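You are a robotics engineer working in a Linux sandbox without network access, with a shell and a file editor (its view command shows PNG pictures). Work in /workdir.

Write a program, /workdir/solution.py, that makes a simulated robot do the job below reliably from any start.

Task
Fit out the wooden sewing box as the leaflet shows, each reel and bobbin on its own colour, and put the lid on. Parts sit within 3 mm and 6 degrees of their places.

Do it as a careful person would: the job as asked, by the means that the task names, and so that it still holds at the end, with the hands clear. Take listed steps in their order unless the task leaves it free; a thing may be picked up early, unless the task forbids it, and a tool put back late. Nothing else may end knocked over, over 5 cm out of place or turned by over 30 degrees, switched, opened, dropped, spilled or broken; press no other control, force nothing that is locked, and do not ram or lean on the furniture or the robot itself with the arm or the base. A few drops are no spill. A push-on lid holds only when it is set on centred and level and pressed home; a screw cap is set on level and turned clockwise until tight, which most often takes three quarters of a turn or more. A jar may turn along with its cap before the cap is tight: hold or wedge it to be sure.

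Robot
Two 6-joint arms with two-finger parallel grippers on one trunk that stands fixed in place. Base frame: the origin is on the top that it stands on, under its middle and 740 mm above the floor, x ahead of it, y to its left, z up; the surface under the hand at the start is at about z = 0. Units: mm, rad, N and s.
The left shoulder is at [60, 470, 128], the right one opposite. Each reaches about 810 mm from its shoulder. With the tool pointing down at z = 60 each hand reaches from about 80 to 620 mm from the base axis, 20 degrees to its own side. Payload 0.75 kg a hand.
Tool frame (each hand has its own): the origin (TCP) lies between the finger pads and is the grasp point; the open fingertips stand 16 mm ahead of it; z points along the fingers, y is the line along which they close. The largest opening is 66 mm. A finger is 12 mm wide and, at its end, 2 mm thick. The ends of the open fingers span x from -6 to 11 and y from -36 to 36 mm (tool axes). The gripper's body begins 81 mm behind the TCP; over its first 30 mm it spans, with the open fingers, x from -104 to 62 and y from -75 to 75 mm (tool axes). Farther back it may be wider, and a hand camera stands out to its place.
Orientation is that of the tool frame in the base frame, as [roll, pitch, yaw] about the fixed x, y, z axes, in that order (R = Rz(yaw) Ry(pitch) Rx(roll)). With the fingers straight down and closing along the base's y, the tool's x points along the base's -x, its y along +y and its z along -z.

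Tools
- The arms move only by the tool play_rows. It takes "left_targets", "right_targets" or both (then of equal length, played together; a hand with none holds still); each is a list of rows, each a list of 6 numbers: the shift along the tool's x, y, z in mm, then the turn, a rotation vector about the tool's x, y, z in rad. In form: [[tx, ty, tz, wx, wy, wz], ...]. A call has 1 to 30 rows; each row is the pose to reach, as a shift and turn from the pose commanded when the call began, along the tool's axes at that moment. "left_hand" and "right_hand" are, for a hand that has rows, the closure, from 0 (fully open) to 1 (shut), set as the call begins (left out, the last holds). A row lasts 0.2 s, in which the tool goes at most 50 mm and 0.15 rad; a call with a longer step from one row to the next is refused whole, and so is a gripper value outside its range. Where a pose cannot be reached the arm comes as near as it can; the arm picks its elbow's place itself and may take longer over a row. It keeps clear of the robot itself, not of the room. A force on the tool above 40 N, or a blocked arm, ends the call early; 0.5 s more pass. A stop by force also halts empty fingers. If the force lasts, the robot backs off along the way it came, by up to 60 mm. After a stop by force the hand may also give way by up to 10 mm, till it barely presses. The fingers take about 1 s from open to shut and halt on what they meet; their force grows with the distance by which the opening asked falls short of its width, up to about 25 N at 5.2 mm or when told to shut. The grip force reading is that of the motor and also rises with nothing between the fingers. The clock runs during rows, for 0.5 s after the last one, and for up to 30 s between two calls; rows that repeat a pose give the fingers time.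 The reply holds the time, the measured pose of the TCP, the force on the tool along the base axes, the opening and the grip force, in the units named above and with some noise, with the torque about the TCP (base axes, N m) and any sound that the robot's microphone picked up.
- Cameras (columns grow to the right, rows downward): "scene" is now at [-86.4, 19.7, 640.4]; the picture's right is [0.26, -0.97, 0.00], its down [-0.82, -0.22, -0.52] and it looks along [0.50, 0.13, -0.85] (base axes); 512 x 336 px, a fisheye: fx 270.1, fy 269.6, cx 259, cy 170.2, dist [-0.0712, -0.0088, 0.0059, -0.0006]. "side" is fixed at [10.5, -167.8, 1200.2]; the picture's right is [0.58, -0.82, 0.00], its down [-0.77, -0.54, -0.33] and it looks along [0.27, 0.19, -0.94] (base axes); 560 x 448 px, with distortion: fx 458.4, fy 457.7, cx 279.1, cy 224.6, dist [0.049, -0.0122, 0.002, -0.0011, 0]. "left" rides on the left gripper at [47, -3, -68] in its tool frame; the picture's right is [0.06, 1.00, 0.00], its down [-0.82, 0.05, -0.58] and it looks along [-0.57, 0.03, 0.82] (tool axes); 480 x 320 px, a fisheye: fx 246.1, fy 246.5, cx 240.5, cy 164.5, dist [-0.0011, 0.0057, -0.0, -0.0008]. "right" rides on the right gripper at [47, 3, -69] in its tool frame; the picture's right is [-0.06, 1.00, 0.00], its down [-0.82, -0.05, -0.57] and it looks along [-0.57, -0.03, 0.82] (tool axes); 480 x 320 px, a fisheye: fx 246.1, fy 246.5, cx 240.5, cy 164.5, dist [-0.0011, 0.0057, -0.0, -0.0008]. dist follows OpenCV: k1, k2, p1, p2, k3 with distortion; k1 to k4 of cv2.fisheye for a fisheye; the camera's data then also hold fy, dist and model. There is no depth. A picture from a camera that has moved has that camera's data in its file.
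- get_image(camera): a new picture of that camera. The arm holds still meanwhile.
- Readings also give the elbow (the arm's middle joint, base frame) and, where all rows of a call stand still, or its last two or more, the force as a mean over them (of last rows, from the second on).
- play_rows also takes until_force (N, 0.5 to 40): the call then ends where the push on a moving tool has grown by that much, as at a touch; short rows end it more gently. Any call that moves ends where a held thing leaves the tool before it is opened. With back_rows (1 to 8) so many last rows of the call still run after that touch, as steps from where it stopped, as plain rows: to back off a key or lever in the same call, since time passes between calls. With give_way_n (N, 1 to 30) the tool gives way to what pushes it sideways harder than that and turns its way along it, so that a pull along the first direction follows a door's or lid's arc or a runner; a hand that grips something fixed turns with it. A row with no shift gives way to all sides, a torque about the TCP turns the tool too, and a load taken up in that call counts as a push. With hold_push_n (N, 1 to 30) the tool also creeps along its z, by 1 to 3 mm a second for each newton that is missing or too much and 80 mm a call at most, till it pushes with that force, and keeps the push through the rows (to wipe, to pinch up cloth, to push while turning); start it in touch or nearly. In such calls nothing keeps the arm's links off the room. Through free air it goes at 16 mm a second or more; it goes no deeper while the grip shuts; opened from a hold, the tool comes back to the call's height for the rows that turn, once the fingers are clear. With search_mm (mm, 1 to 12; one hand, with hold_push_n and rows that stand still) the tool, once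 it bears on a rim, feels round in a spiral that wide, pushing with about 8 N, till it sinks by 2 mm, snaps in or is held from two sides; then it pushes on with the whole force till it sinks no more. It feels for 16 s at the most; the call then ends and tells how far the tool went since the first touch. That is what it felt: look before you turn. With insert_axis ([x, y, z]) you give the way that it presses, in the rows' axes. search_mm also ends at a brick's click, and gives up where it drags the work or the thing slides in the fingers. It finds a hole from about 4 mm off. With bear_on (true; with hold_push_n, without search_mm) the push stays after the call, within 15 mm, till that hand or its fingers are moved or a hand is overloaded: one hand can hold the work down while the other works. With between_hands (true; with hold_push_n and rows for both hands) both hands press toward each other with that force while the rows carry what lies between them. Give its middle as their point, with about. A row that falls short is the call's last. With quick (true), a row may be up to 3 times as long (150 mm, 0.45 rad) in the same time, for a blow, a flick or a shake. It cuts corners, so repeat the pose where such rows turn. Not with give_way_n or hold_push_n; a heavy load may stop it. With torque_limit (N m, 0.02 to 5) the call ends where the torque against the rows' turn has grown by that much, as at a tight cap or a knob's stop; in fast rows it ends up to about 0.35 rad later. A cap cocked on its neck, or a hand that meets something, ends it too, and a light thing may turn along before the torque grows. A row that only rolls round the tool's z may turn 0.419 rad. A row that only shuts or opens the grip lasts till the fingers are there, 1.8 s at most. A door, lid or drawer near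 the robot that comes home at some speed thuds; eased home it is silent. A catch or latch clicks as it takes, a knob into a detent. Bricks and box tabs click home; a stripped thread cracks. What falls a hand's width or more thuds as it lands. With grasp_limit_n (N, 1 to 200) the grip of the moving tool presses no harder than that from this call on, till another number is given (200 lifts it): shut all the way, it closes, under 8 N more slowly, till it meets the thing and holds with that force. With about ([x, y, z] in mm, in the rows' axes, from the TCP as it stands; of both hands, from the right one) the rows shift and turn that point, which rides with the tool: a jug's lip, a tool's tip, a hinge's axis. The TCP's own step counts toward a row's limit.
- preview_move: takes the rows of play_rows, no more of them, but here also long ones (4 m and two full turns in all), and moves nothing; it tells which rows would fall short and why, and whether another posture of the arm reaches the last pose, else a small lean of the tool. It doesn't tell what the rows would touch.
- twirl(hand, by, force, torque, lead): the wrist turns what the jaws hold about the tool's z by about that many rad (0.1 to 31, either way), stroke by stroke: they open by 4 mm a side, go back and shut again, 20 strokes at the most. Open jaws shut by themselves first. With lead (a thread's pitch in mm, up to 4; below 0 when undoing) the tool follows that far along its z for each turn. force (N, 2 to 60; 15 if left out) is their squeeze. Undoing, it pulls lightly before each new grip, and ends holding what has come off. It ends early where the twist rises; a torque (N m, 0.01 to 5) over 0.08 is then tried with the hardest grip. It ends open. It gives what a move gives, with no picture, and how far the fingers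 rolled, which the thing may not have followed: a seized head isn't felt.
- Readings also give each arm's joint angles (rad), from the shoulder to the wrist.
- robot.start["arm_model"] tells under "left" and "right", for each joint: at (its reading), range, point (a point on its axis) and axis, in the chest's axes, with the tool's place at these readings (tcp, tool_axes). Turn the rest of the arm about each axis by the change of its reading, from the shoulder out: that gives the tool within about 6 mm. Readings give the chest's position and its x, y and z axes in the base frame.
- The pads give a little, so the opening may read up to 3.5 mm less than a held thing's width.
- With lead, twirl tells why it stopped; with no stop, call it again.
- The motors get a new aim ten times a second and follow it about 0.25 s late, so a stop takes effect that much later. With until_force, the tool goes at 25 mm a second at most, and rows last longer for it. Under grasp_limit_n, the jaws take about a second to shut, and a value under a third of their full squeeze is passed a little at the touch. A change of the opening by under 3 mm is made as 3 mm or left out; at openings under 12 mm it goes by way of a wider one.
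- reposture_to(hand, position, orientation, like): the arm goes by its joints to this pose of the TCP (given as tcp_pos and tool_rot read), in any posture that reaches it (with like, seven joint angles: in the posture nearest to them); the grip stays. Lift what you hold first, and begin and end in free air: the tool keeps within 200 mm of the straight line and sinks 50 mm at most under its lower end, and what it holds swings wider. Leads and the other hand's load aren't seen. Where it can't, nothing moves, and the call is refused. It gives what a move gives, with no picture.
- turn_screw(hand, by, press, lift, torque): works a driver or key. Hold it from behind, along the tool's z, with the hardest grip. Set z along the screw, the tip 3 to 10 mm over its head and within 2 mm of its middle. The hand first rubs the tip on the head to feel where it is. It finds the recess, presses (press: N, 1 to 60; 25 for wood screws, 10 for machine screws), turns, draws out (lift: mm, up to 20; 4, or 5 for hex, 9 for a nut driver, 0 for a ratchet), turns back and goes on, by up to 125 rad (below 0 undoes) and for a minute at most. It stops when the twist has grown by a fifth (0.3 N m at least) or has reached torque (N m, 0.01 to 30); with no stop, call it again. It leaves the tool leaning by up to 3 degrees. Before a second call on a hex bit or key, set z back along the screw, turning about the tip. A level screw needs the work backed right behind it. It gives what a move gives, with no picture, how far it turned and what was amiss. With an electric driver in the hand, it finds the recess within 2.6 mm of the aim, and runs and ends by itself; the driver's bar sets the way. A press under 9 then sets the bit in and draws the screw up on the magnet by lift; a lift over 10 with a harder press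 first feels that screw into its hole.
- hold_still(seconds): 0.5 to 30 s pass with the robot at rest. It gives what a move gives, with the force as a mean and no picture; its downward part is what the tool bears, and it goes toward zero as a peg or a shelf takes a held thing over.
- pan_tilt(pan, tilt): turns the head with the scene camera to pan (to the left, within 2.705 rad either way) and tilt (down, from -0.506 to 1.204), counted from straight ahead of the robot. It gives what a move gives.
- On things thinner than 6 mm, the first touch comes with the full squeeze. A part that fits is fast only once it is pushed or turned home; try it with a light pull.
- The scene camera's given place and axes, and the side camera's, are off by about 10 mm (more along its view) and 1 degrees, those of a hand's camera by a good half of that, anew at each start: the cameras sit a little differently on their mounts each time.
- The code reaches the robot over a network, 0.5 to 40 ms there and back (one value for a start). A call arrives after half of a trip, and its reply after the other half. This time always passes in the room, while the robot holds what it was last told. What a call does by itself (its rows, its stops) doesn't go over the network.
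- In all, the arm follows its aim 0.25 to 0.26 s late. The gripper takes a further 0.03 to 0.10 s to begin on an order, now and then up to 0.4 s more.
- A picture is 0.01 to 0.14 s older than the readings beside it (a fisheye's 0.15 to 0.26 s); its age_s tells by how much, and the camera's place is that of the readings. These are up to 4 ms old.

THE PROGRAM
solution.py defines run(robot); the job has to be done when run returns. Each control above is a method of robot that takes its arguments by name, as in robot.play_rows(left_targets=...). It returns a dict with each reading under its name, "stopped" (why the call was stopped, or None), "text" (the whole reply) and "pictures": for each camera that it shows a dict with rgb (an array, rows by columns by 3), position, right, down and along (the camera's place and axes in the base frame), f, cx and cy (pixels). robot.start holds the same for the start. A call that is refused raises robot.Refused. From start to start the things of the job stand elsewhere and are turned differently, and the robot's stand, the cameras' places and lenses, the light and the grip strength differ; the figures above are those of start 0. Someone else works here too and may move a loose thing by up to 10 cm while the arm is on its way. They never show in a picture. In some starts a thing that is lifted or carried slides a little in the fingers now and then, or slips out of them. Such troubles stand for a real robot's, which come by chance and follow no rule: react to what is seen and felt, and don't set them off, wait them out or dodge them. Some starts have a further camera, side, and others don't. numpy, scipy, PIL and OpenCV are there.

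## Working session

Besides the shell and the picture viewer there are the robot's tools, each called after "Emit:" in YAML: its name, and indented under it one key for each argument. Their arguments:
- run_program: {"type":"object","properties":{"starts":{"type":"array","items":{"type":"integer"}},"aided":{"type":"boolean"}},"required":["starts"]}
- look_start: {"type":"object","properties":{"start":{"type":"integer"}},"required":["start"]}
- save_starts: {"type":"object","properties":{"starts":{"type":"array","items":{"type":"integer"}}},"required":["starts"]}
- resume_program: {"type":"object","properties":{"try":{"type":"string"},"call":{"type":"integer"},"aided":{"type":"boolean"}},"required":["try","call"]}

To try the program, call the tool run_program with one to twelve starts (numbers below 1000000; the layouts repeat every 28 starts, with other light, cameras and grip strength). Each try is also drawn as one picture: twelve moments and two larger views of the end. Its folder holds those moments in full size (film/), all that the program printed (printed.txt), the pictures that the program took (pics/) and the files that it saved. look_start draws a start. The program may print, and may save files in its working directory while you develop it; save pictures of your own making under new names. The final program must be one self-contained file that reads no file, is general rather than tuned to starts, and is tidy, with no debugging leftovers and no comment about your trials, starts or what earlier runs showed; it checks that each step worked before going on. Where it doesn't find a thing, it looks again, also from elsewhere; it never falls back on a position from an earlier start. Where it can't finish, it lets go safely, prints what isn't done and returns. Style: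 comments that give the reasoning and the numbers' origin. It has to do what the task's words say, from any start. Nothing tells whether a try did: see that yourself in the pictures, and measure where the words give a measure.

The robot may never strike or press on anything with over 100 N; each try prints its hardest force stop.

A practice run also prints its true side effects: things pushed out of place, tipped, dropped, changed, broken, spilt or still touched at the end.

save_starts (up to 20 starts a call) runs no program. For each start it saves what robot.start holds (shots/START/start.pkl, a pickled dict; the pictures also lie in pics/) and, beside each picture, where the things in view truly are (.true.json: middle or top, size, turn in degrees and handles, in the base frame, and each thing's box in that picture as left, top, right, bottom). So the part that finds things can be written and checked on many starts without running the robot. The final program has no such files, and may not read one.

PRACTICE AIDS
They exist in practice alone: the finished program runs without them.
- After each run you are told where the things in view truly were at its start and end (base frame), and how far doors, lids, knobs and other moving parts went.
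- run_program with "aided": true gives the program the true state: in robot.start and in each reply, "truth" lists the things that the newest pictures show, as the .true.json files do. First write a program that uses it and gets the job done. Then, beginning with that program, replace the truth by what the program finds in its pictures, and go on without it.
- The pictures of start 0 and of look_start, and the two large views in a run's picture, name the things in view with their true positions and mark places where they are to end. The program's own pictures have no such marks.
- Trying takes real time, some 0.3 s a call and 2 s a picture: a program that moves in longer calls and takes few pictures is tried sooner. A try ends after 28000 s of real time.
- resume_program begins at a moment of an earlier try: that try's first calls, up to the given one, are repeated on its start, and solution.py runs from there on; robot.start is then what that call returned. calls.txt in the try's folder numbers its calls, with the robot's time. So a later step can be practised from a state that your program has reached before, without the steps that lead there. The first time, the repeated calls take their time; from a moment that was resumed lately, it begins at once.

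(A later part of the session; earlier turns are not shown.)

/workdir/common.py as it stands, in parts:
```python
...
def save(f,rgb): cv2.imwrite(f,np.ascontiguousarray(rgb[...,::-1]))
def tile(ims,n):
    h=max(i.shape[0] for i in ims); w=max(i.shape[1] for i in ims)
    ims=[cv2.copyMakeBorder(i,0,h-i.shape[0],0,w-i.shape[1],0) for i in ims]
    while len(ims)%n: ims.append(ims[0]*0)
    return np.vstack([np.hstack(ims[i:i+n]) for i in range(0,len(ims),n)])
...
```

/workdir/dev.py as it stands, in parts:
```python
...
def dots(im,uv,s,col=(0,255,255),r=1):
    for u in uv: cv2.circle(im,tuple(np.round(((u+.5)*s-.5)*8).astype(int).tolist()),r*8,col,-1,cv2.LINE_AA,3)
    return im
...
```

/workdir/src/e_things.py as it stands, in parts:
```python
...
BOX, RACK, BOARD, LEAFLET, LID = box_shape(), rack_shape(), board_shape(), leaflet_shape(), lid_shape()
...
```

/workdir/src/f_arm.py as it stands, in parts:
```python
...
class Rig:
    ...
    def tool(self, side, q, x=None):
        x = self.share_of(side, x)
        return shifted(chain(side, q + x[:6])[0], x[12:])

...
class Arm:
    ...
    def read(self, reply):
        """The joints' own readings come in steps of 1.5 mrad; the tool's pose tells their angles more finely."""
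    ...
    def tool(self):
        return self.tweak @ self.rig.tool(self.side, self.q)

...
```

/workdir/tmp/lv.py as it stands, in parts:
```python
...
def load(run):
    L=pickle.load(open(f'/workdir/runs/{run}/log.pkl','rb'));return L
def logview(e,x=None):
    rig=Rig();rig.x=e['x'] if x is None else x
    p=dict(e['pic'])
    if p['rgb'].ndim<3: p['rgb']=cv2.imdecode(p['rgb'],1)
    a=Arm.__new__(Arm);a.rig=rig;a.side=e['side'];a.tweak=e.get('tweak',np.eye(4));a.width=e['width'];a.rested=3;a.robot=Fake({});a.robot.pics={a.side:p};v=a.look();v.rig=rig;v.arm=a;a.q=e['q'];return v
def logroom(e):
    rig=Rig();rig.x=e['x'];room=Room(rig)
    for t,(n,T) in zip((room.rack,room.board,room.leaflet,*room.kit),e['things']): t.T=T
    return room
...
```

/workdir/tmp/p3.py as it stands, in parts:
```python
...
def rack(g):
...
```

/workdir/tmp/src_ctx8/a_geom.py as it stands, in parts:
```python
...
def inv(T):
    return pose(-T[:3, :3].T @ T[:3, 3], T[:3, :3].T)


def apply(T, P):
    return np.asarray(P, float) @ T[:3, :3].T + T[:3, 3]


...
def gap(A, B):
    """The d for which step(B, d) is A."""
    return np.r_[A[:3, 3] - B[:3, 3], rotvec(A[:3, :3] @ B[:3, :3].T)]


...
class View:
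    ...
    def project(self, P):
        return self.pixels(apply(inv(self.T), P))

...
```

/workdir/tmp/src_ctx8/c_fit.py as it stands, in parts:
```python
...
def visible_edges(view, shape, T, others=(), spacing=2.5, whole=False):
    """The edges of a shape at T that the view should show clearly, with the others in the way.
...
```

Emit:
run_program:
  starts: [59,60,61,62,66,71,73,74,75,76,78,79]
  aided: true

```text
start 59: the program ran to its end; ended at 1229 s after 1203 calls; force stops 0; side effects: none; picture: runs/029_start59/film.png
truly, at the start (base frame, mm): wooden sewing box middle [286.0, -12.0, 34.0], turned -87.0 degrees; long divider middle [327.0, -264.0, 30.0], turned -8.0 degrees; short divider middle [332.0, -233.0, 30.0], turned -8.0 degrees; short divider middle [336.0, -201.0, 30.0], turned -8.0 degrees; red cotton reel middle [209.0, 469.0, 22.0], turned 5.0 degrees; red plastic bobbin middle [354.0, 215.0, 21.0], turned -90.0 degrees; blue cotton reel middle [109.0, 115.0, 22.0], turned -70.0 degrees; blue plastic bobbin middle [354.0, 395.0, 21.0], turned -90.0 degrees; green cotton reel middle [604.0, 291.0, 22.0], turned 30.0 degrees; green plastic bobbin middle [354.0, 335.0, 21.0], turned -90.0 degrees; yellow cotton reel middle [490.0, 356.0, 22.0], turned -84.0 degrees; yellow plastic bobbin middle [354.0, 275.0, 21.0], turned -90.0 degrees; pincushion middle [57.0, 198.0, 18.0], turned -68.0 degrees; round tape measure middle [272.0, 184.0, 19.0], turned 103.0 degrees; silver thimble middle [382.0, 153.0, 9.0], turned -29.0 degrees; needle case middle [181.0, 374.0, 25.0], turned -39.0 degrees
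truly, at the end (base frame, mm): wooden sewing box middle [286.0, -11.0, 34.0], turned -87.0 degrees; long divider middle [285.0, -11.0, 32.0], turned 93.0 degrees; short divider middle [283.0, 34.0, 32.0], turned 3.0 degrees; short divider middle [288.0, -55.0, 32.0], turned 3.0 degrees; red cotton reel middle [324.0, 99.0, 32.0], turned -98.0 degrees; red plastic bobbin middle [348.0, 12.0, 44.0], turned 126.0 degrees; blue cotton reel middle [336.0, -116.0, 32.0], turned 7.0 degrees; blue plastic bobbin middle [312.0, -28.0, 44.0], turned 19.0 degrees; green cotton reel middle [334.0, -76.0, 32.0], turned -42.0 degrees; green plastic bobbin middle [309.0, 10.0, 44.0], turned -66.0 degrees; yellow cotton reel middle [326.0, 60.0, 32.0], turned -153.0 degrees; yellow plastic bobbin middle [350.0, -26.0, 44.0], turned -85.0 degrees; pincushion middle [237.0, 73.0, 28.0], turned -112.0 degrees; round tape measure middle [246.0, -101.0, 21.0], turned 36.0 degrees; silver thimble middle [240.0, 7.0, 41.0], turned 156.0 degrees; needle case middle [243.0, -34.0, 35.0], turned 28.0 degrees
The box is fitted out and its lid is on.
cpu 84 pictures 224

start 60: the program ran to its end; ended at 1139 s after 1196 calls; force stops 0; side effects: none; picture: runs/029_start60/film.png
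truly, at the start (base frame, mm): wooden sewing box middle [278.0, 44.0, 34.0], turned -95.0 degrees; long divider middle [274.0, -207.0, 30.0], turned -5.0 degrees; short divider middle [277.0, -175.0, 30.0], turned -5.0 degrees; short divider middle [279.0, -143.0, 30.0], turned -5.0 degrees; red cotton reel middle [115.0, 329.0, 22.0], turned -142.0 degrees; red plastic bobbin middle [304.0, 265.0, 21.0], turned -90.0 degrees; blue cotton reel middle [371.0, 232.0, 30.0], turned 73.0 degrees; blue plastic bobbin middle [304.0, 445.0, 21.0], turned -90.0 degrees; green cotton reel middle [195.0, 427.0, 30.0], turned 60.0 degrees; green plastic bobbin middle [304.0, 385.0, 21.0], turned -90.0 degrees; yellow cotton reel middle [291.0, 579.0, 22.0], turned 10.0 degrees; yellow plastic bobbin middle [304.0, 325.0, 21.0], turned -90.0 degrees; pincushion middle [500.0, 316.0, 18.0], turned 139.0 degrees; round tape measure middle [507.0, 483.0, 11.0], turned -140.0 degrees; silver thimble middle [483.0, 410.0, 11.0], turned -72.0 degrees; needle case middle [250.0, 296.0, 33.0], turned -147.0 degrees
truly, at the end (base frame, mm): wooden sewing box middle [278.0, 44.0, 34.0], turned -95.0 degrees; long divider middle [278.0, 44.0, 32.0], turned 85.0 degrees; short divider middle [282.0, 87.0, 32.0], turned -5.0 degrees; short divider middle [274.0, -1.0, 32.0], turned 175.0 degrees; red cotton reel middle [332.0, 147.0, 32.0], turned -21.0 degrees; red plastic bobbin middle [343.0, 57.0, 44.0], turned -4.0 degrees; blue cotton reel middle [312.0, -68.0, 32.0], turned 40.0 degrees; blue plastic bobbin middle [301.0, 23.0, 44.0], turned -172.0 degrees; green cotton reel middle [315.0, -28.0, 32.0], turned 175.0 degrees; green plastic bobbin middle [304.0, 60.0, 44.0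], turned 169.0 degrees; yellow cotton reel middle [328.0, 107.0, 32.0], turned -33.0 degrees; yellow plastic bobbin middle [339.0, 19.0, 44.0], turned -82.0 degrees; pincushion middle [244.0, 136.0, 28.0], turned -46.0 degrees; round tape measure middle [226.0, -41.0, 21.0], turned 76.0 degrees; silver thimble middle [236.0, 69.0, 41.0], turned -153.0 degrees; needle case middle [232.0, 27.0, 35.0], turned 134.0 degrees
the yellow reel would not go in
The box is fitted out and its lid is on.
cpu 67 pictures 211

start 61: the program ran to its end; ended at 1357 s after 1420 calls; force stops 0; side effects: none; picture: runs/029_start61/film.png
truly, at the start (base frame, mm): wooden sewing box middle [272.0, 1.0, 34.0], turned -92.0 degrees; long divider middle [358.0, -277.0, 30.0], turned -4.0 degrees; short divider middle [360.0, -245.0, 30.0], turned -4.0 degrees; short divider middle [362.0, -213.0, 30.0], turned -4.0 degrees; red cotton reel middle [257.0, 378.0, 30.0], turned 80.0 degrees; red plastic bobbin middle [304.0, 215.0, 21.0], turned -90.0 degrees; blue cotton reel middle [166.0, 380.0, 14.0], turned -85.0 degrees; blue plastic bobbin middle [304.0, 395.0, 21.0], turned -90.0 degrees; green cotton reel middle [68.0, 127.0, 22.0], turned -22.0 degrees; green plastic bobbin middle [304.0, 335.0, 21.0], turned -90.0 degrees; yellow cotton reel middle [420.0, 100.0, 22.0], turned -133.0 degrees; yellow plastic bobbin middle [304.0, 275.0, 21.0], turned -90.0 degrees; pincushion middle [524.0, 360.0, 18.0], turned 108.0 degrees; round tape measure middle [357.0, 462.0, 11.0], turned 52.0 degrees; silver thimble middle [448.0, 294.0, 11.0], turned -7.0 degrees; needle case middle [216.0, 330.0, 33.0], turned -32.0 degrees
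truly, at the end (base frame, mm): wooden sewing box middle [272.0, 2.0, 34.0], turned -92.0 degrees; long divider middle [273.0, 2.0, 32.0], turned 88.0 degrees; short divider middle [274.0, 46.0, 32.0], turned 178.0 degrees; short divider middle [251.0, -218.0, 2.0], turned 46.0 degrees; red cotton reel middle [257.0, 378.0, 30.0], turned 80.0 degrees; red plastic bobbin middle [304.0, 215.0, 21.0], turned -90.0 degrees; blue cotton reel middle [166.0, 380.0, 14.0], turned -85.0 degrees; blue plastic bobbin middle [304.0, 395.0, 21.0], turned -90.0 degrees; green cotton reel middle [68.0, 127.0, 22.0], turned -22.0 degrees; green plastic bobbin middle [304.0, 335.0, 21.0], turned -90.0 degrees; yellow cotton reel middle [420.0, 100.0, 22.0], turned -133.0 degrees; yellow plastic bobbin middle [304.0, 275.0, 21.0], turned -90.0 degrees; pincushion middle [524.0, 360.0, 18.0], turned 108.0 degrees; round tape measure middle [357.0, 462.0, 11.0], turned 52.0 degrees; silver thimble middle [448.0, 294.0, 11.0], turned -7.0 degrees; needle case middle [216.0, 330.0, 33.0], turned -32.0 degrees
the short divider would not go in
the short divider would not go in
the short divider would not go in
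the short divider would not go in
the short divider is not to be found
Not done: short divider, yellow reel, green reel, blue reel, red reel, yellow bobbin, green bobbin, blue bobbin, red bobbin, tape measure, needle case, thimble, pincushion, lid
cpu 113 pictures 232

start 62: the program ran to its end; ended at 1278 s after 1343 calls; force stops 0; side effects: none; picture: runs/029_start62/film.png
truly, at the start (base frame, mm): wooden sewing box middle [262.0, -10.0, 34.0], turned -91.0 degrees; long divider middle [320.0, -301.0, 30.0], turned 6.0 degrees; short divider middle [316.0, -269.0, 30.0], turned 6.0 degrees; short divider middle [313.0, -237.0, 30.0], turned 6.0 degrees; red cotton reel middle [163.0, 310.0, 30.0], turned -154.0 degrees; red plastic bobbin middle [268.0, 217.0, 21.0], turned -93.0 degrees; blue cotton reel middle [488.0, 296.0, 22.0], turned -144.0 degrees; blue plastic bobbin middle [278.0, 397.0, 21.0], turned -93.0 degrees; green cotton reel middle [240.0, 167.0, 25.0], turned -173.0 degrees; green plastic bobbin middle [275.0, 337.0, 21.0], turned -93.0 degrees; yellow cotton reel middle [415.0, 309.0, 22.0], turned -149.0 degrees; yellow plastic bobbin middle [272.0, 277.0, 21.0], turned -93.0 degrees; pincushion middle [348.0, 531.0, 18.0], turned -160.0 degrees; round tape measure middle [198.0, 526.0, 11.0], turned -127.0 degrees; silver thimble middle [528.0, 402.0, 11.0], turned 45.0 degrees; needle case middle [201.0, 421.0, 33.0], turned 122.0 degrees
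truly, at the end (base frame, mm): wooden sewing box middle [262.0, -10.0, 34.0], turned -91.0 degrees; long divider middle [262.0, -10.0, 32.0], turned 89.0 degrees; short divider middle [263.0, 35.0, 32.0], turned -1.0 degrees; short divider middle [261.0, -54.0, 32.0], turned 179.0 degrees; red cotton reel middle [309.0, 98.0, 32.0], turned 145.0 degrees; red plastic bobbin middle [326.0, 8.0, 44.0], turned -32.0 degrees; blue cotton reel middle [304.0, -118.0, 32.0], turned 165.0 degrees; blue plastic bobbin middle [287.0, -29.0, 44.0], turned -79.0 degrees; green cotton reel middle [305.0, -78.0, 32.0], turned 179.0 degrees; green plastic bobbin middle [287.0, 9.0, 44.0], turned -4.0 degrees; yellow cotton reel middle [308.0, 58.0, 32.0], turned 148.0 degrees; yellow plastic bobbin middle [325.0, -30.0, 44.0], turned 100.0 degrees; pincushion middle [220.0, 79.0, 28.0], turned 26.0 degrees; round tape measure middle [216.0, -97.0, 21.0], turned 130.0 degrees; silver thimble middle [219.0, 10.0, 41.0], turned -106.0 degrees; needle case middle [218.0, -29.0, 35.0], turned 153.0 degrees
the arm was held back
no hand can get at the tape measure
The box is fitted out and its lid is on.
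cpu 118 pictures 223

start 66: the program ran to its end; ended at 1420 s after 1424 calls; force stops 0; side effects: none; picture: runs/029_start66/film.png
truly, at the start (base frame, mm): wooden sewing box middle [320.0, -34.0, 34.0], turned -172.0 degrees; long divider middle [332.0, -251.0, 30.0], turned -6.0 degrees; short divider middle [335.0, -219.0, 30.0], turned -6.0 degrees; short divider middle [338.0, -188.0, 30.0], turned -6.0 degrees; red cotton reel middle [431.0, 492.0, 22.0], turned 23.0 degrees; red plastic bobbin middle [354.0, 215.0, 21.0], turned -90.0 degrees; blue cotton reel middle [116.0, 103.0, 22.0], turned -158.0 degrees; blue plastic bobbin middle [354.0, 395.0, 21.0], turned -90.0 degrees; green cotton reel middle [346.0, 148.0, 14.0], turned 177.0 degrees; green plastic bobbin middle [354.0, 335.0, 21.0], turned -90.0 degrees; yellow cotton reel middle [456.0, 131.0, 22.0], turned -66.0 degrees; yellow plastic bobbin middle [354.0, 275.0, 21.0], turned -90.0 degrees; pincushion middle [118.0, 219.0, 18.0], turned 105.0 degrees; round tape measure middle [236.0, 411.0, 18.0], turned -129.0 degrees; silver thimble middle [252.0, 262.0, 19.0], turned 93.0 degrees; needle case middle [208.0, 338.0, 9.0], turned -89.0 degrees
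truly, at the end (base frame, mm): wooden sewing box middle [319.0, -33.0, 34.0], turned -172.0 degrees; long divider middle [319.0, -33.0, 32.0], turned 8.0 degrees; short divider middle [363.0, -27.0, 32.0], turned 98.0 degrees; short divider middle [276.0, -38.0, 32.0], turned 98.0 degrees; red cotton reel middle [432.0, -62.0, 32.0], turned -34.0 degrees; red plastic bobbin middle [347.0, -92.0, 44.0], turned -110.0 degrees; blue cotton reel middle [218.0, -91.0, 32.0], turned -151.0 degrees; blue plastic bobbin middle [304.0, -60.0, 44.0], turned 111.0 degrees; green cotton reel middle [258.0, -86.0, 32.0], turned 116.0 degrees; green plastic bobbin middle [341.0, -55.0, 44.0], turned -126.0 degrees; yellow cotton reel middle [392.0, -67.0, 32.0], turned -39.0 degrees; yellow plastic bobbin middle [309.0, -98.0, 44.0], turned -174.0 degrees; pincushion middle [401.0, 22.0, 28.0], turned 22.0 degrees; round tape measure middle [225.0, -1.0, 21.0], turned -26.0 degrees; silver thimble middle [334.0, 15.0, 41.0], turned -162.0 degrees; needle case middle [293.0, 8.0, 35.0], turned 158.0 degrees
the pose is out of reach
the pincushion has been moved
The box is fitted out and its lid is on.
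cpu 114 pictures 256

start 71: the program ran to its end; ended at 1654 s after 1585 calls; force stops 0; side effects: none; picture: runs/029_start71/film.png
truly, at the start (base frame, mm): wooden sewing box middle [339.0, 39.0, 34.0], turned -88.0 degrees; long divider middle [277.0, -205.0, 30.0], turned 2.0 degrees; short divider middle [276.0, -173.0, 30.0], turned 2.0 degrees; short divider middle [275.0, -142.0, 30.0], turned 2.0 degrees; red cotton reel middle [462.0, 285.0, 14.0], turned -92.0 degrees; red plastic bobbin middle [343.0, 250.0, 21.0], turned -88.0 degrees; blue cotton reel middle [191.0, 343.0, 14.0], turned 91.0 degrees; blue plastic bobbin middle [337.0, 430.0, 21.0], turned -88.0 degrees; green cotton reel middle [457.0, 510.0, 22.0], turned 155.0 degrees; green plastic bobbin middle [339.0, 370.0, 21.0], turned -88.0 degrees; yellow cotton reel middle [475.0, 66.0, 22.0], turned -73.0 degrees; yellow plastic bobbin middle [341.0, 310.0, 21.0], turned -88.0 degrees; pincushion middle [177.0, 554.0, 18.0], turned -102.0 degrees; round tape measure middle [229.0, 241.0, 19.0], turned 48.0 degrees; silver thimble middle [491.0, 210.0, 11.0], turned 178.0 degrees; needle case middle [505.0, 304.0, 25.0], turned -123.0 degrees
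truly, at the end (base frame, mm): wooden sewing box middle [340.0, 45.0, 34.0], turned -90.0 degrees; long divider middle [340.0, 45.0, 32.0], turned 90.0 degrees; short divider middle [339.0, 89.0, 32.0], turned 0.0 degrees; short divider middle [340.0, 1.0, 32.0], turned -180.0 degrees; red cotton reel middle [383.0, 154.0, 32.0], turned -78.0 degrees; red plastic bobbin middle [402.0, 64.0, 44.0], turned -64.0 degrees; blue cotton reel middle [385.0, -62.0, 32.0], turned -42.0 degrees; blue plastic bobbin middle [365.0, 27.0, 44.0], turned 126.0 degrees; green cotton reel middle [384.0, -23.0, 32.0], turned -35.0 degrees; green plastic bobbin middle [364.0, 64.0, 44.0], turned -161.0 degrees; yellow cotton reel middle [383.0, 114.0, 32.0], turned 123.0 degrees; yellow plastic bobbin middle [403.0, 27.0, 44.0], turned -147.0 degrees; pincushion middle [297.0, 129.0, 29.0], turned -48.0 degrees; round tape measure middle [296.0, -42.0, 21.0], turned -40.0 degrees; silver thimble middle [295.0, 64.0, 41.0], turned 148.0 degrees; needle case middle [296.0, 24.0, 35.0], turned 143.0 degrees
the yellow reel has been moved
The box is fitted out and its lid is on.
cpu 193 pictures 282

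start 73: the program ran to its end; ended at 1002 s after 1097 calls; force stops 0; side effects: none; picture: runs/029_start73/film.png
truly, at the start (base frame, mm): wooden sewing box middle [228.0, 48.0, 34.0], turned 26.0 degrees; long divider middle [351.0, -204.0, 30.0], turned 5.0 degrees; short divider middle [348.0, -172.0, 30.0], turned 5.0 degrees; short divider middle [345.0, -140.0, 30.0], turned 5.0 degrees; red cotton reel middle [442.0, 432.0, 30.0], turned 75.0 degrees; red plastic bobbin middle [354.0, 265.0, 21.0], turned -90.0 degrees; blue cotton reel middle [484.0, 208.0, 22.0], turned -159.0 degrees; blue plastic bobbin middle [354.0, 445.0, 21.0], turned -90.0 degrees; green cotton reel middle [167.0, 378.0, 22.0], turned 106.0 degrees; green plastic bobbin middle [354.0, 385.0, 21.0], turned -90.0 degrees; yellow cotton reel middle [241.0, 584.0, 22.0], turned -43.0 degrees; yellow plastic bobbin middle [354.0, 325.0, 21.0], turned -90.0 degrees; pincushion middle [532.0, 294.0, 18.0], turned -86.0 degrees; round tape measure middle [418.0, 561.0, 11.0], turned -169.0 degrees; silver thimble middle [584.0, 439.0, 11.0], turned -68.0 degrees; needle case middle [243.0, 317.0, 33.0], turned -31.0 degrees
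truly, at the end (base frame, mm): wooden sewing box middle [229.0, 51.0, 34.0], turned 26.0 degrees; long divider middle [229.0, 51.0, 32.0], turned -154.0 degrees; short divider middle [190.0, 32.0, 32.0], turned 116.0 degrees; short divider middle [269.0, 70.0, 32.0], turned 116.0 degrees; red cotton reel middle [112.0, 43.0, 32.0], turned -52.0 degrees; red plastic bobbin middle [184.0, 99.0, 44.0], turned -120.0 degrees; blue cotton reel middle [307.0, 138.0, 32.0], turned 90.0 degrees; blue plastic bobbin middle [235.0, 82.0, 44.0], turned -153.0 degrees; green cotton reel middle [271.0, 120.0, 32.0], turned 173.0 degrees; green plastic bobbin middle [201.0, 65.0, 44.0], turned 175.0 degrees; yellow cotton reel middle [149.0, 60.0, 32.0], turned 73.0 degrees; yellow plastic bobbin middle [218.0, 115.0, 44.0], turned -121.0 degrees; pincushion middle [169.0, -29.0, 28.0], turned -173.0 degrees; round tape measure middle [327.0, 50.0, 21.0], turned 20.0 degrees; silver thimble middle [230.0, 2.0, 41.0], turned 123.0 degrees; needle case middle [267.0, 19.0, 35.0], turned 26.0 degrees
The box is fitted out and its lid is on.
cpu 63 pictures 184

start 74: the program ran to its end; ended at 1180 s after 1151 calls; force stops 0; side effects: none; picture: runs/029_start74/film.png
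truly, at the start (base frame, mm): wooden sewing box middle [279.0, -9.0, 34.0], turned -90.0 degrees; long divider middle [309.0, -281.0, 30.0], turned -15.0 degrees; short divider middle [317.0, -250.0, 30.0], turned -15.0 degrees; short divider middle [325.0, -219.0, 30.0], turned -15.0 degrees; red cotton reel middle [100.0, 29.0, 22.0], turned -100.0 degrees; red plastic bobbin middle [304.0, 215.0, 21.0], turned -90.0 degrees; blue cotton reel middle [393.0, 221.0, 30.0], turned -126.0 degrees; blue plastic bobbin middle [304.0, 395.0, 21.0], turned -90.0 degrees; green cotton reel middle [246.0, 402.0, 30.0], turned -157.0 degrees; green plastic bobbin middle [304.0, 335.0, 21.0], turned -90.0 degrees; yellow cotton reel middle [396.0, 505.0, 22.0], turned 39.0 degrees; yellow plastic bobbin middle [304.0, 275.0, 21.0], turned -90.0 degrees; pincushion middle [64.0, 219.0, 18.0], turned 49.0 degrees; round tape measure middle [407.0, 335.0, 16.0], turned -64.0 degrees; silver thimble middle [94.0, 115.0, 11.0], turned 0.0 degrees; needle case middle [548.0, 218.0, 25.0], turned -34.0 degrees
truly, at the end (base frame, mm): wooden sewing box middle [279.0, -16.0, 34.0], turned -90.0 degrees; long divider middle [279.0, -16.0, 32.0], turned 91.0 degrees; short divider middle [278.0, 27.0, 32.0], turned 0.0 degrees; short divider middle [279.0, -61.0, 32.0], turned 0.0 degrees; red cotton reel middle [323.0, 92.0, 32.0], turned 139.0 degrees; red plastic bobbin middle [342.0, 3.0, 44.0], turned -48.0 degrees; blue cotton reel middle [324.0, -124.0, 32.0], turned 173.0 degrees; blue plastic bobbin middle [305.0, -35.0, 44.0], turned -151.0 degrees; green cotton reel middle [324.0, -84.0, 32.0], turned -168.0 degrees; green plastic bobbin middle [304.0, 3.0, 44.0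], turned 63.0 degrees; yellow cotton reel middle [323.0, 52.0, 32.0], turned 8.0 degrees; yellow plastic bobbin middle [342.0, -36.0, 44.0], turned -86.0 degrees; pincushion middle [233.0, 72.0, 28.0], turned 122.0 degrees; round tape measure middle [235.0, -105.0, 21.0], turned -144.0 degrees; silver thimble middle [235.0, 4.0, 41.0], turned 60.0 degrees; needle case middle [235.0, -37.0, 35.0], turned -136.0 degrees
the green reel has been moved
The box is fitted out and its lid is on.
cpu 80 pictures 203

start 75: the program ran to its end; ended at 1290 s after 1246 calls; force stops 0; side effects: none; picture: runs/029_start75/film.png
truly, at the start (base frame, mm): wooden sewing box middle [325.0, 44.0, 34.0], turned -83.0 degrees; long divider middle [376.0, -211.0, 30.0], turned -5.0 degrees; short divider middle [379.0, -179.0, 30.0], turned -5.0 degrees; short divider middle [382.0, -147.0, 30.0], turned -5.0 degrees; red cotton reel middle [152.0, 314.0, 22.0], turned 168.0 degrees; red plastic bobbin middle [354.0, 265.0, 21.0], turned -90.0 degrees; blue cotton reel middle [363.0, 551.0, 22.0], turned 125.0 degrees; blue plastic bobbin middle [354.0, 445.0, 21.0], turned -90.0 degrees; green cotton reel middle [122.0, 161.0, 22.0], turned -55.0 degrees; green plastic bobbin middle [354.0, 385.0, 21.0], turned -90.0 degrees; yellow cotton reel middle [480.0, 316.0, 14.0], turned -92.0 degrees; yellow plastic bobbin middle [354.0, 325.0, 21.0], turned -90.0 degrees; pincushion middle [513.0, 443.0, 18.0], turned 122.0 degrees; round tape measure middle [239.0, 568.0, 11.0], turned 36.0 degrees; silver thimble middle [470.0, 158.0, 11.0], turned -85.0 degrees; needle case middle [276.0, 205.0, 9.0], turned 0.0 degrees
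truly, at the end (base frame, mm): wooden sewing box middle [325.0, 44.0, 34.0], turned -83.0 degrees; long divider middle [325.0, 44.0, 32.0], turned 97.0 degrees; short divider middle [320.0, 87.0, 32.0], turned -173.0 degrees; short divider middle [330.0, 1.0, 32.0], turned 7.0 degrees; red cotton reel middle [355.0, 157.0, 32.0], turned -66.0 degrees; red plastic bobbin middle [386.0, 70.0, 44.0], turned -37.0 degrees; blue cotton reel middle [383.0, -57.0, 32.0], turned 31.0 degrees; blue plastic bobbin middle [353.0, 28.0, 44.0], turned -176.0 degrees; green cotton reel middle [378.0, -18.0, 32.0], turned -5.0 degrees; green plastic bobbin middle [348.0, 66.0, 44.0], turned 125.0 degrees; yellow cotton reel middle [361.0, 117.0, 32.0], turned -70.0 degrees; yellow plastic bobbin middle [390.0, 33.0, 44.0], turned 110.0 degrees; pincushion middle [270.0, 127.0, 28.0], turned -90.0 degrees; round tape measure middle [292.0, -49.0, 21.0], turned 148.0 degrees; silver thimble middle [279.0, 58.0, 41.0], turned -93.0 degrees; needle case middle [285.0, 18.0, 35.0], turned 65.0 degrees
The box is fitted out and its lid is on.
cpu 94 pictures 239

start 76: the program ran to its end; ended at 1145 s after 1195 calls; force stops 0; side effects: none; picture: runs/029_start76/film.png
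truly, at the start (base frame, mm): wooden sewing box middle [233.0, 3.0, 34.0], turned 96.0 degrees; long divider middle [311.0, -250.0, 30.0], turned 6.0 degrees; short divider middle [307.0, -218.0, 30.0], turned 6.0 degrees; short divider middle [304.0, -186.0, 30.0], turned 6.0 degrees; red cotton reel middle [199.0, 335.0, 30.0], turned -136.0 degrees; red plastic bobbin middle [304.0, 215.0, 21.0], turned -90.0 degrees; blue cotton reel middle [321.0, 484.0, 22.0], turned -78.0 degrees; blue plastic bobbin middle [304.0, 395.0, 21.0], turned -90.0 degrees; green cotton reel middle [260.0, 349.0, 30.0], turned -128.0 degrees; green plastic bobbin middle [304.0, 335.0, 21.0], turned -90.0 degrees; yellow cotton reel middle [219.0, 494.0, 22.0], turned 109.0 degrees; yellow plastic bobbin middle [304.0, 275.0, 21.0], turned -90.0 degrees; pincushion middle [535.0, 334.0, 18.0], turned 158.0 degrees; round tape measure middle [116.0, 240.0, 11.0], turned -26.0 degrees; silver thimble middle [446.0, 393.0, 11.0], turned 59.0 degrees; needle case middle [343.0, 332.0, 33.0], turned -70.0 degrees
truly, at the end (base frame, mm): wooden sewing box middle [232.0, 5.0, 34.0], turned 96.0 degrees; long divider middle [232.0, 5.0, 32.0], turned 96.0 degrees; short divider middle [237.0, -39.0, 32.0], turned 6.0 degrees; short divider middle [228.0, 49.0, 32.0], turned 6.0 degrees; red cotton reel middle [200.0, -107.0, 32.0], turned -101.0 degrees; red plastic bobbin middle [172.0, -21.0, 44.0], turned 139.0 degrees; blue cotton reel middle [177.0, 108.0, 32.0], turned -146.0 degrees; blue plastic bobbin middle [205.0, 21.0, 44.0], turned -41.0 degrees; green cotton reel middle [181.0, 68.0, 32.0], turned -122.0 degrees; green plastic bobbin middle [209.0, -16.0, 44.0],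 turned 97.0 degrees; yellow cotton reel middle [195.0, -67.0, 32.0], turned -136.0 degrees; yellow plastic bobbin middle [168.0, 17.0, 44.0], turned 67.0 degrees; pincushion middle [286.0, -79.0, 28.0], turned 131.0 degrees; round tape measure middle [268.0, 98.0, 21.0], turned -142.0 degrees; silver thimble middle [278.0, -11.0, 41.0], turned -40.0 degrees; needle case middle [274.0, 30.0, 35.0], turned -118.0 degrees
the blue reel has been moved
The box is fitted out and its lid is on.
cpu 62 pictures 209

start 78: the program ran to its end; ended at 1161 s after 1121 calls; force stops 0; side effects: none; picture: runs/029_start78/film.png
truly, at the start (base frame, mm): wooden sewing box middle [320.0, -35.0, 34.0], turned -12.0 degrees; long divider middle [360.0, -257.0, 30.0], turned 1.0 degrees; short divider middle [359.0, -225.0, 30.0], turned 1.0 degrees; short divider middle [358.0, -194.0, 30.0], turned 1.0 degrees; red cotton reel middle [455.0, 152.0, 14.0], turned -134.0 degrees; red plastic bobbin middle [354.0, 215.0, 21.0], turned -90.0 degrees; blue cotton reel middle [141.0, 309.0, 22.0], turned -176.0 degrees; blue plastic bobbin middle [354.0, 395.0, 21.0], turned -90.0 degrees; green cotton reel middle [187.0, 174.0, 22.0], turned -96.0 degrees; green plastic bobbin middle [354.0, 335.0, 21.0], turned -90.0 degrees; yellow cotton reel middle [546.0, 409.0, 22.0], turned 56.0 degrees; yellow plastic bobbin middle [354.0, 275.0, 21.0], turned -90.0 degrees; pincushion middle [230.0, 488.0, 18.0], turned -115.0 degrees; round tape measure middle [298.0, 231.0, 19.0], turned -96.0 degrees; silver thimble middle [342.0, 151.0, 11.0], turned -42.0 degrees; needle case middle [548.0, 314.0, 25.0], turned 67.0 degrees
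truly, at the end (base frame, mm): wooden sewing box middle [319.0, -34.0, 34.0], turned -11.0 degrees; long divider middle [319.0, -34.0, 32.0], turned 169.0 degrees; short divider middle [275.0, -26.0, 32.0], turned 79.0 degrees; short divider middle [362.0, -43.0, 32.0], turned 79.0 degrees; red cotton reel middle [221.0, 30.0, 32.0], turned -44.0 degrees; red plastic bobbin middle [312.0, 31.0, 44.0], turned -155.0 degrees; blue cotton reel middle [433.0, -13.0, 32.0], turned -16.0 degrees; blue plastic bobbin middle [342.0, -13.0, 44.0], turned -139.0 degrees; green cotton reel middle [394.0, -4.0, 32.0], turned -1.0 degrees; green plastic bobbin middle [305.0, -6.0, 44.0], turned -106.0 degrees; yellow cotton reel middle [260.0, 22.0, 32.0], turned 16.0 degrees; yellow plastic bobbin middle [350.0, 24.0, 44.0], turned -145.0 degrees; pincushion middle [225.0, -61.0, 28.0], turned -1.0 degrees; round tape measure middle [397.0, -95.0, 21.0], turned -77.0 degrees; silver thimble middle [291.0, -74.0, 41.0], turned 7.0 degrees; needle case middle [329.0, -81.0, 35.0], turned 20.0 degrees
The box is fitted out and its lid is on.
cpu 85 pictures 213

start 79: the program ran to its end; ended at 1089 s after 1091 calls; force stops 0; side effects: none; picture: runs/029_start79/film.png
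truly, at the start (base frame, mm): wooden sewing box middle [217.0, 45.0, 34.0], turned -91.0 degrees; long divider middle [330.0, -217.0, 30.0], turned 17.0 degrees; short divider middle [320.0, -186.0, 30.0], turned 17.0 degrees; short divider middle [311.0, -156.0, 30.0], turned 17.0 degrees; red cotton reel middle [436.0, 169.0, 22.0], turned -74.0 degrees; red plastic bobbin middle [354.0, 265.0, 21.0], turned -90.0 degrees; blue cotton reel middle [292.0, 208.0, 14.0], turned 180.0 degrees; blue plastic bobbin middle [354.0, 445.0, 21.0], turned -90.0 degrees; green cotton reel middle [406.0, 355.0, 30.0], turned -1.0 degrees; green plastic bobbin middle [354.0, 385.0, 21.0], turned -90.0 degrees; yellow cotton reel middle [313.0, 397.0, 30.0], turned -175.0 degrees; yellow plastic bobbin middle [354.0, 325.0, 21.0], turned -90.0 degrees; pincushion middle [117.0, 296.0, 18.0], turned -158.0 degrees; round tape measure middle [343.0, 550.0, 11.0], turned -178.0 degrees; silver thimble middle [214.0, 439.0, 11.0], turned -144.0 degrees; needle case middle [343.0, 166.0, 25.0], turned 89.0 degrees
truly, at the end (base frame, mm): wooden sewing box middle [217.0, 46.0, 34.0], turned -91.0 degrees; long divider middle [217.0, 46.0, 32.0], turned 89.0 degrees; short divider middle [218.0, 90.0, 32.0], turned 178.0 degrees; short divider middle [216.0, 2.0, 32.0], turned 179.0 degrees; red cotton reel middle [263.0, 153.0, 32.0], turned -134.0 degrees; red plastic bobbin middle [281.0, 63.0, 44.0], turned -35.0 degrees; blue cotton reel middle [259.0, -64.0, 32.0], turned -42.0 degrees; blue plastic bobbin middle [242.0, 26.0, 44.0], turned -86.0 degrees; green cotton reel middle [259.0, -23.0, 32.0], turned -33.0 degrees; green plastic bobbin middle [242.0, 64.0,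 44.0], turned 162.0 degrees; yellow cotton reel middle [262.0, 113.0, 32.0], turned 99.0 degrees; yellow plastic bobbin middle [280.0, 25.0, 44.0], turned -99.0 degrees; pincushion middle [173.0, 135.0, 28.0], turned 155.0 degrees; round tape measure middle [171.0, -40.0, 21.0], turned 18.0 degrees; silver thimble middle [173.0, 67.0, 41.0], turned 124.0 degrees; needle case middle [174.0, 27.0, 35.0], turned 129.0 degrees
The box is fitted out and its lid is on.
cpu 77 pictures 201
```

```bash
cd /workdir; grep -n "==\|TROUBLE\|attempts" runs/029_start61/notes.txt | head -30; awk '/== short/{n++} n>=2' runs/029_start61/notes.txt | cut -c1-150 | head -70; cat tmp/lv.py tmp/n2.py
```

```text
77: 24 == long divider right seat 4.66 [ 355.  -278.2    8. ] 0.00
96: 39 attempts 1
103: 41 == short divider right hand 5.77 [ 357.4 -246.3    8. ] 0.00
128: 60 attempts 1
131: 62 == short divider right seat 1.83 [ 359.7 -214.3    8. ] 0.00
200:100 TROUBLE the short divider would not go in
304:153 TROUBLE the short divider would not go in
363:187 TROUBLE the short divider would not go in
421:219 TROUBLE the short divider would not go in
425:222 == short divider right seat 1.80 [ 220. -200.    0.] 0.00
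474:232 TROUBLE the short divider is not to be found
 62 == short divider right seat 1.83 [ 359.7 -214.3    8. ] 0.00
 63 refit short divider 68 0.57 [-1.  -2.2 -0. ]
 64 refit short divider 75 0.53 [-0.2 -2.3 -0.3]
 64 grasp [-1.1 -0.4 -1.7] 3.00
 65 load 40 0.47 0.50 [-0.2  0.4 -0.1 -0.4 -0.1  0.2] w 3.00
 65 spin 0.52 [0.5]
 66 load 41 0.37 0.41 [-0.   0.   0.   0.1 -0.   0.1] w 3.00
 67 helper None
 68 helper None
 69 helper None
 69 arrive [(824, (0.59))]
 69 box 0.87
 70 calibrate left (1628, (0.84), 0)
 71 calibrate left (1857, (0.83), 1)
 72 calibrate left (1749, (0.89), 1)
 72 spin 0.53 [0.5]
 73 load 39 0.36 0.41 [-0.   0.   0.   0.1 -0.   0.1] w 3.00
 74 helper None
 75 helper None
 76 helper None
 76 arrive [(813, (0.6))]
 77 load 40 0.33 0.43 [-0.  -0.  -0.   0.1 -0.1  0.1] w 3.00
 77 off [-0.2 -1.  62.2] [ 0.1  0.1 -0. ] [1.1 3.  2.1]
 78 load 45 0.27 0.37 [-0.  -0.1 -0.   0.  -0.   0.2] w 3.00
 78 off [ 0.2  1.7 51.2] [ 0.5 -0.2 -0. ] [ 1.   4.3 15.6]
 79 load 41 0.27 0.38 [-0.  -0.  -0.   0.1 -0.   0.1] w 3.00
 79 off [ 1.1 -0.5 61.5] [ 0.3 -0.2  0. ] [1.2 1.2 3.2]
 80 load 43 0.35 0.37 [-0.   0.   0.   0.1 -0.   0.1] w 3.00
 80 off [-0.1  1.2 51. ] [ 0.9 -0.1 -0. ] [-0.8  1.9 10.7]
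 81 load 42 0.26 0.37 [ 0.  0.  0.  0.  0. -0.] w 3.00
 81 off [ 0.1  1.3 65.8] [ 0.6 -0.3 -0. ] [0.7 1.2 6.6]
 82 load 44 0.07 0.40 [ 0.   0.2  0.   0.2  0.  -0.2] w 3.00
 82 off [-1.5  0.8 58. ] [0.7 0.  0.2] [-4.9 -3.  16.3]
 83 load 42 0.07 0.31 [-0.   0.2  0.   0.1  0.  -0.2] w 3.00
 83 off [-0.7 -0.8 63.5] [ 0.1 -0.1 -0.1] [ 5.1  9.3 -0.1]
 84 load 44 0.14 0.28 [ 0.   0.2  0.   0.1  0.  -0.2] w 3.00
 84 off [ 0.8  0.3 61.9] [ 0.6 -0.2  0. ] [-1.8 -4.  -1.4]
 85 load 44 0.16 0.27 [ 0.   0.1  0.   0.2  0.  -0.2] w 3.00
 85 off [ 0.3  0.9 63.5] [ 0.3  0.2 -0.1] [0.1 0.8 0.9]
 86 load 43 0.07 0.40 [ 0.   0.2  0.   0.1  0.  -0.2] w 3.00
 86 off [-1.1  1.6 47.8] [ 0.1 -0.1 -0.2] [ 0.5 -1.5  4. ]
 87 load 42 0.17 0.53 [ 0.   0.1  0.   0.2  0.  -0.2] w 3.00
 87 off [-0.8  3.2 47.2] [ 1.  -0.2  0.2] [ 0.5  4.2 15.8]
 88 load 44 0.09 0.31 [ 0.   0.2  0.   0.1  0.  -0.2] w 3.00
 88 off [ 0.2  1.1 64.1] [0.4 0.1 0. ] [5.1 9.1 1.5]
 89 load 42 0.17 0.30 [ 0.   0.2  0.   0.2  0.  -0.3] w 3.00
 89 off [ 0.3 -0.1 62.2] [ 0.3 -0.3 -0.2] [-3.9 -5.5 -2.2]
 90 load 43 0.09 0.30 [-0.   0.2  0.   0.2  0.  -0.2] w 3.00
 90 off [ 0.2  1.  63.9] [ 0.3 -0.2  0. ] [0.6 1.4 2.7]
 91 load 42 0.10 0.39 [ 0.   0.2  0.   0.2  0.  -0.2] w 3.00
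 91 off [-0.2  0.7 47.4] [-0.   0.1 -0. ] [2.4 3.6 6.9]
 92 load 42 0.10 0.43 [ 0.   0.1  0.   0.2  0.  -0.2] w 3.00
 92 off [-0.5  2.4 47.1] [ 1.  -0.4 -0.1] [ 0.7  4.7 16.4]
 93 load 42 0.07 0.36 [ 0.   0.1  0.   0.2  0.  -0.2] w 3.00
 93 off [-0.9  0.7 64.4] [ 0.2 -0.2  0. ] [4.9 7.8 2.2]
 94 load 44 0.14 0.37 [ 0.   0.3  0.   0.2  0.  -0.2] w 3.00
 94 off [-0.4  0.9 62.1] [ 0.5 -0.3 -0.3] [-2.3 -4.6 -0.9]
 95 load 42 0.00 0.33 [ 0.   0.   0.   0.1  0.  -0.1] w 3.00
 95 off [ 0.2  0.3 63.2] [ 0.3 -0.1  0.1] [0.7 2.4 2.6]
 96 load 39 0.31 0.43 [ 0.   0.6  0.1  0.4  0.  -0.1] w 3.00
 96 off [-0.2  0.  47.4] [ 0.3 -0.  -0.4] [0.8 2.8 6. ]
 97 load 43 0.09 0.36 [ 0.   0.1  0.   0.2  0.  -0.2] w 3.00
 97 off [ 0.3  2.6 47.2] [ 1.1 -0.3  0.1] [ 0.9  3.4 15.2]
 98 load 43 0.09 0.31 [-0.   0.2  0.   0.2  0.  -0.2] w 3.00
 98 off [-0.5 -0.2 62.3] [ 0.3 -0.1  0.1] [0.1 1.2 3.2]
 99 load 41 0.10 0.32 [ 0.   0.4  0.1  0.3  0.  -0.2] w 3.00
 99 off [-1.   0.3 47.5] [-0.   0.1  0. ] [-2.7 -3.8  2.4]
100 load 43 0.05 0.37 [ 0.   0.1  0.   0.2  0.  -0.2] w 3.00
100 off [-0.4  2.4 47.2] [ 0.9 -0.2 -0.1] [-0.2  4.6 15.2]
100 TROUBLE the short divider would not go in
from dev import *
def load(run):
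    L=pickle.load(open(f'/workdir/runs/{run}/log.pkl','rb'));return L
def logview(e,x=None):
    rig=Rig();rig.x=e['x'] if x is None else x
    p=dict(e['pic'])
    if p['rgb'].ndim<3: p['rgb']=cv2.imdecode(p['rgb'],1)
    a=Arm.__new__(Arm);a.rig=rig;a.side=e['side'];a.tweak=e.get('tweak',np.eye(4));a.width=e['width'];a.rested=3;a.robot=Fake({});a.robot.pics={a.side:p};v=a.look();v.rig=rig;v.arm=a;a.q=e['q'];return v
def logroom(e):
    rig=Rig();rig.x=e['x'];room=Room(rig)
    for t,(n,T) in zip((room.rack,room.board,room.leaflet,*room.kit),e['things']): t.T=T
    return room
def crop(v,scene,p,h=56,s=3,sp=2,others=[]):
    im=overlay(v,scene,s,spacing=sp,others=others);uv=(v.project(np.array(p,float))+.5)*s
    return cv2.getRectSubPix(im,(2*h*s,2*h*s),tuple(map(float,uv)))[::-1,::-1]
# n2.py run pic... : whole picture with box and the current thing as believed just after
exec(open('tmp/lv.py').read())
L=load(sys.argv[1])['log'];ims=[];S=float(os.environ.get('S',2)) if 'os' in globals() else 2
for i in map(int,sys.argv[2:]):
    e=L[i-1];j=i
    if j<len(L)-1 and L[j]['side']!=e['side'] and e['held'] and np.allclose(L[j]['other'][0],e['q'],atol=2e-3): j+=1
    n=L[min(j,len(L)-1)];v=logview(dict(e,tweak=np.eye(4)),n['x']);room=logroom(n)
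    for t,s in zip(room.kit,n['seated']): t.seated=s
    k=[t.name for t in room.kit].index(e['tag']) if e['tag'] in [t.name for t in room.kit] else 0
    if e['tag']=='short divider' and n['seated'][1]: k=2
    th=room.kit[k]
    a=v.arm;f=see_box(v.rig,a,v,room.scene([room.box]))
    T=th.T
    if n['held']==th.name: T=n['tweak']@v.rig.tool(n['side'],e['q'] if e['side']==n['side'] else e['other'][0],n['x'])@n['hold']
    print(i,e['side'],e['tag'],f and (f.count,round(f.share,2)))
    im=big(np.clip(v.rgb*1.3,0,255).astype(np.uint8),2)
    if T is not None:
        ed=visible_edges(v,th.shape,T,room.scene([th]),3);dots(im,v.project(apply(T,ed.P)),2)
    ed=visible_edges(v,BOX,v.rig.box(),[(th.shape,T)] if T is not None else [],6);dots(im,v.project(apply(v.rig.box(),ed.P)),2,(255,0,255))
    ims.append(im[::-1,::-1][:,100:860].copy());cv2.putText(ims[-1],str(i),(5,25),0,.8,(255,255,0),2)
save('tmp/o.png',tile(ims,2))
```

View /workdir/runs/029_start61/film.png

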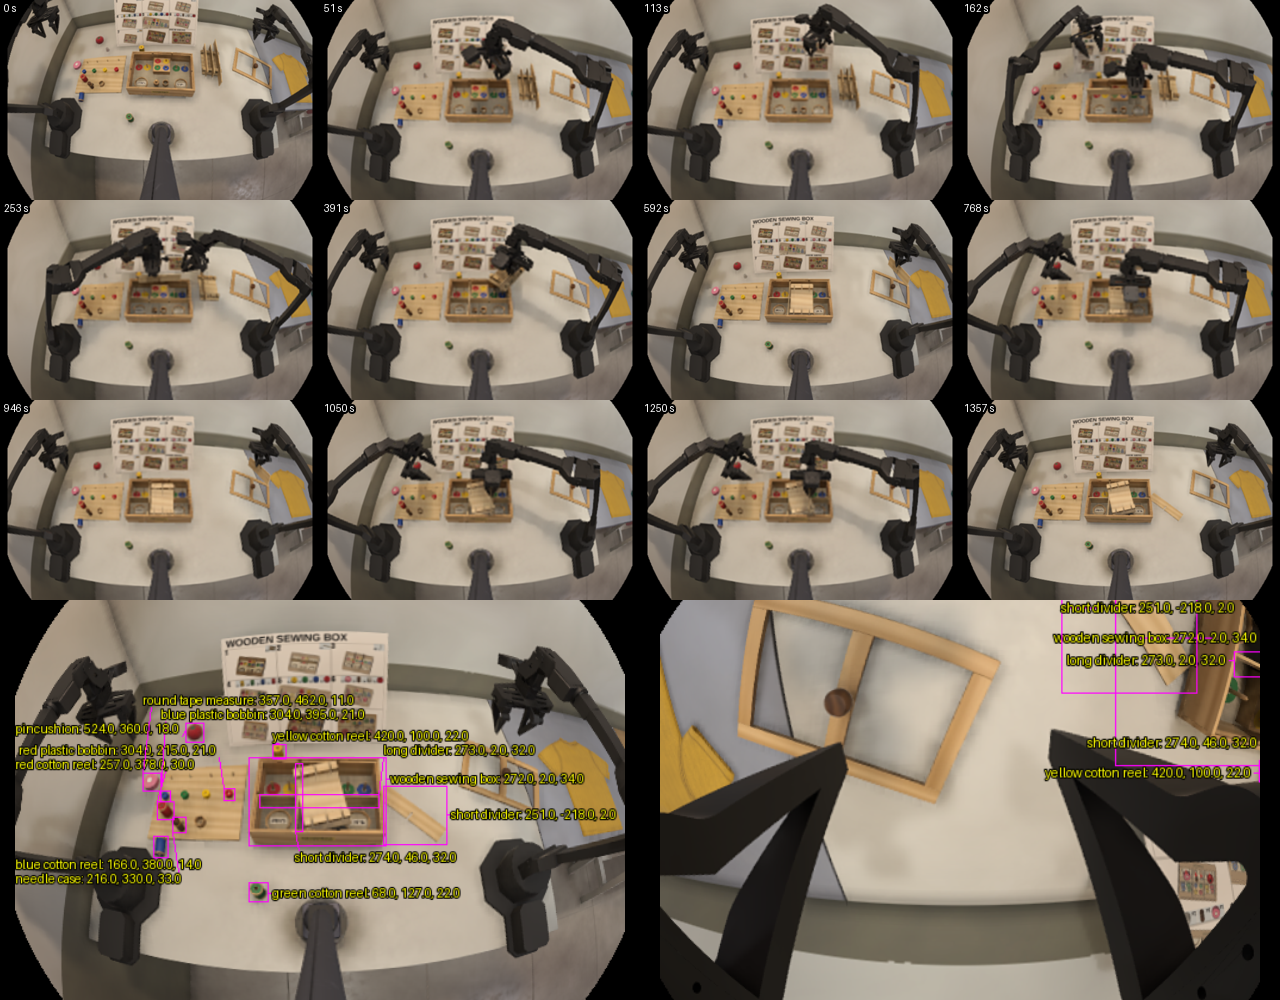

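```bash
cd /workdir; cat > tmp/n5.py <<'EOF'
# raw pictures with rack+dividers as believed
exec(open('tmp/lv.py').read())
L=load(sys.argv[1])['log'];ims=[]
for i in map(int,sys.argv[2:]):
    e=L[i-1];v=logview(e);room=logroom(e)
    im=big(np.clip(v.rgb*1.2,0,255).astype(np.uint8),2)
    ed=visible_edges(v,RACK,room.rack.T,[],3);dots(im,v.project(apply(room.rack.T,ed.P)),2)
    T=e['tweak']@v.rig.tool(e['side'],e['q'])
    print(i,e['side'],e['held'],'tool in rack',(inv(room.rack.T)@T)[:3,3],'y axis',(inv(room.rack.T)@T)[:3,1]*57.3,e['force'],'tweak',gap(e['tweak'],np.eye(4)))
    ims.append(im[::-1,::-1][:,140:820].copy());cv2.putText(ims[-1],str(i),(5,25),0,.8,(255,255,0),2)
save('tmp/o.png',tile(ims,2))
EOF
./py tmp/n5.py 029_start61 63 64 65 66
```

```text
63 right None tool in rack [ 21.71  31.07 124.34] y axis [-0.06 57.3   0.2 ] [-4.1 -4.6 -1.2] tweak [0. 0. 0. 0. 0. 0.]
64 right None tool in rack [21.22 29.67 59.65] y axis [-0.65 57.3  -0.12] [1.  1.2 2.6] tweak [0. 0. 0. 0. 0. 0.]
65 right short divider tool in rack [ 19.93  29.53 123.03] y axis [-0.87 57.25 -2.3 ] [ 0.4  0.1 -5.8] tweak [0. 0. 0. 0. 0. 0.]
66 right short divider tool in rack [-124.53  195.39  123.69] y axis [  1.97 -57.27   0.12] [1.3 1.3 1.6] tweak [0. 0. 0. 0. 0. 0.]
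```

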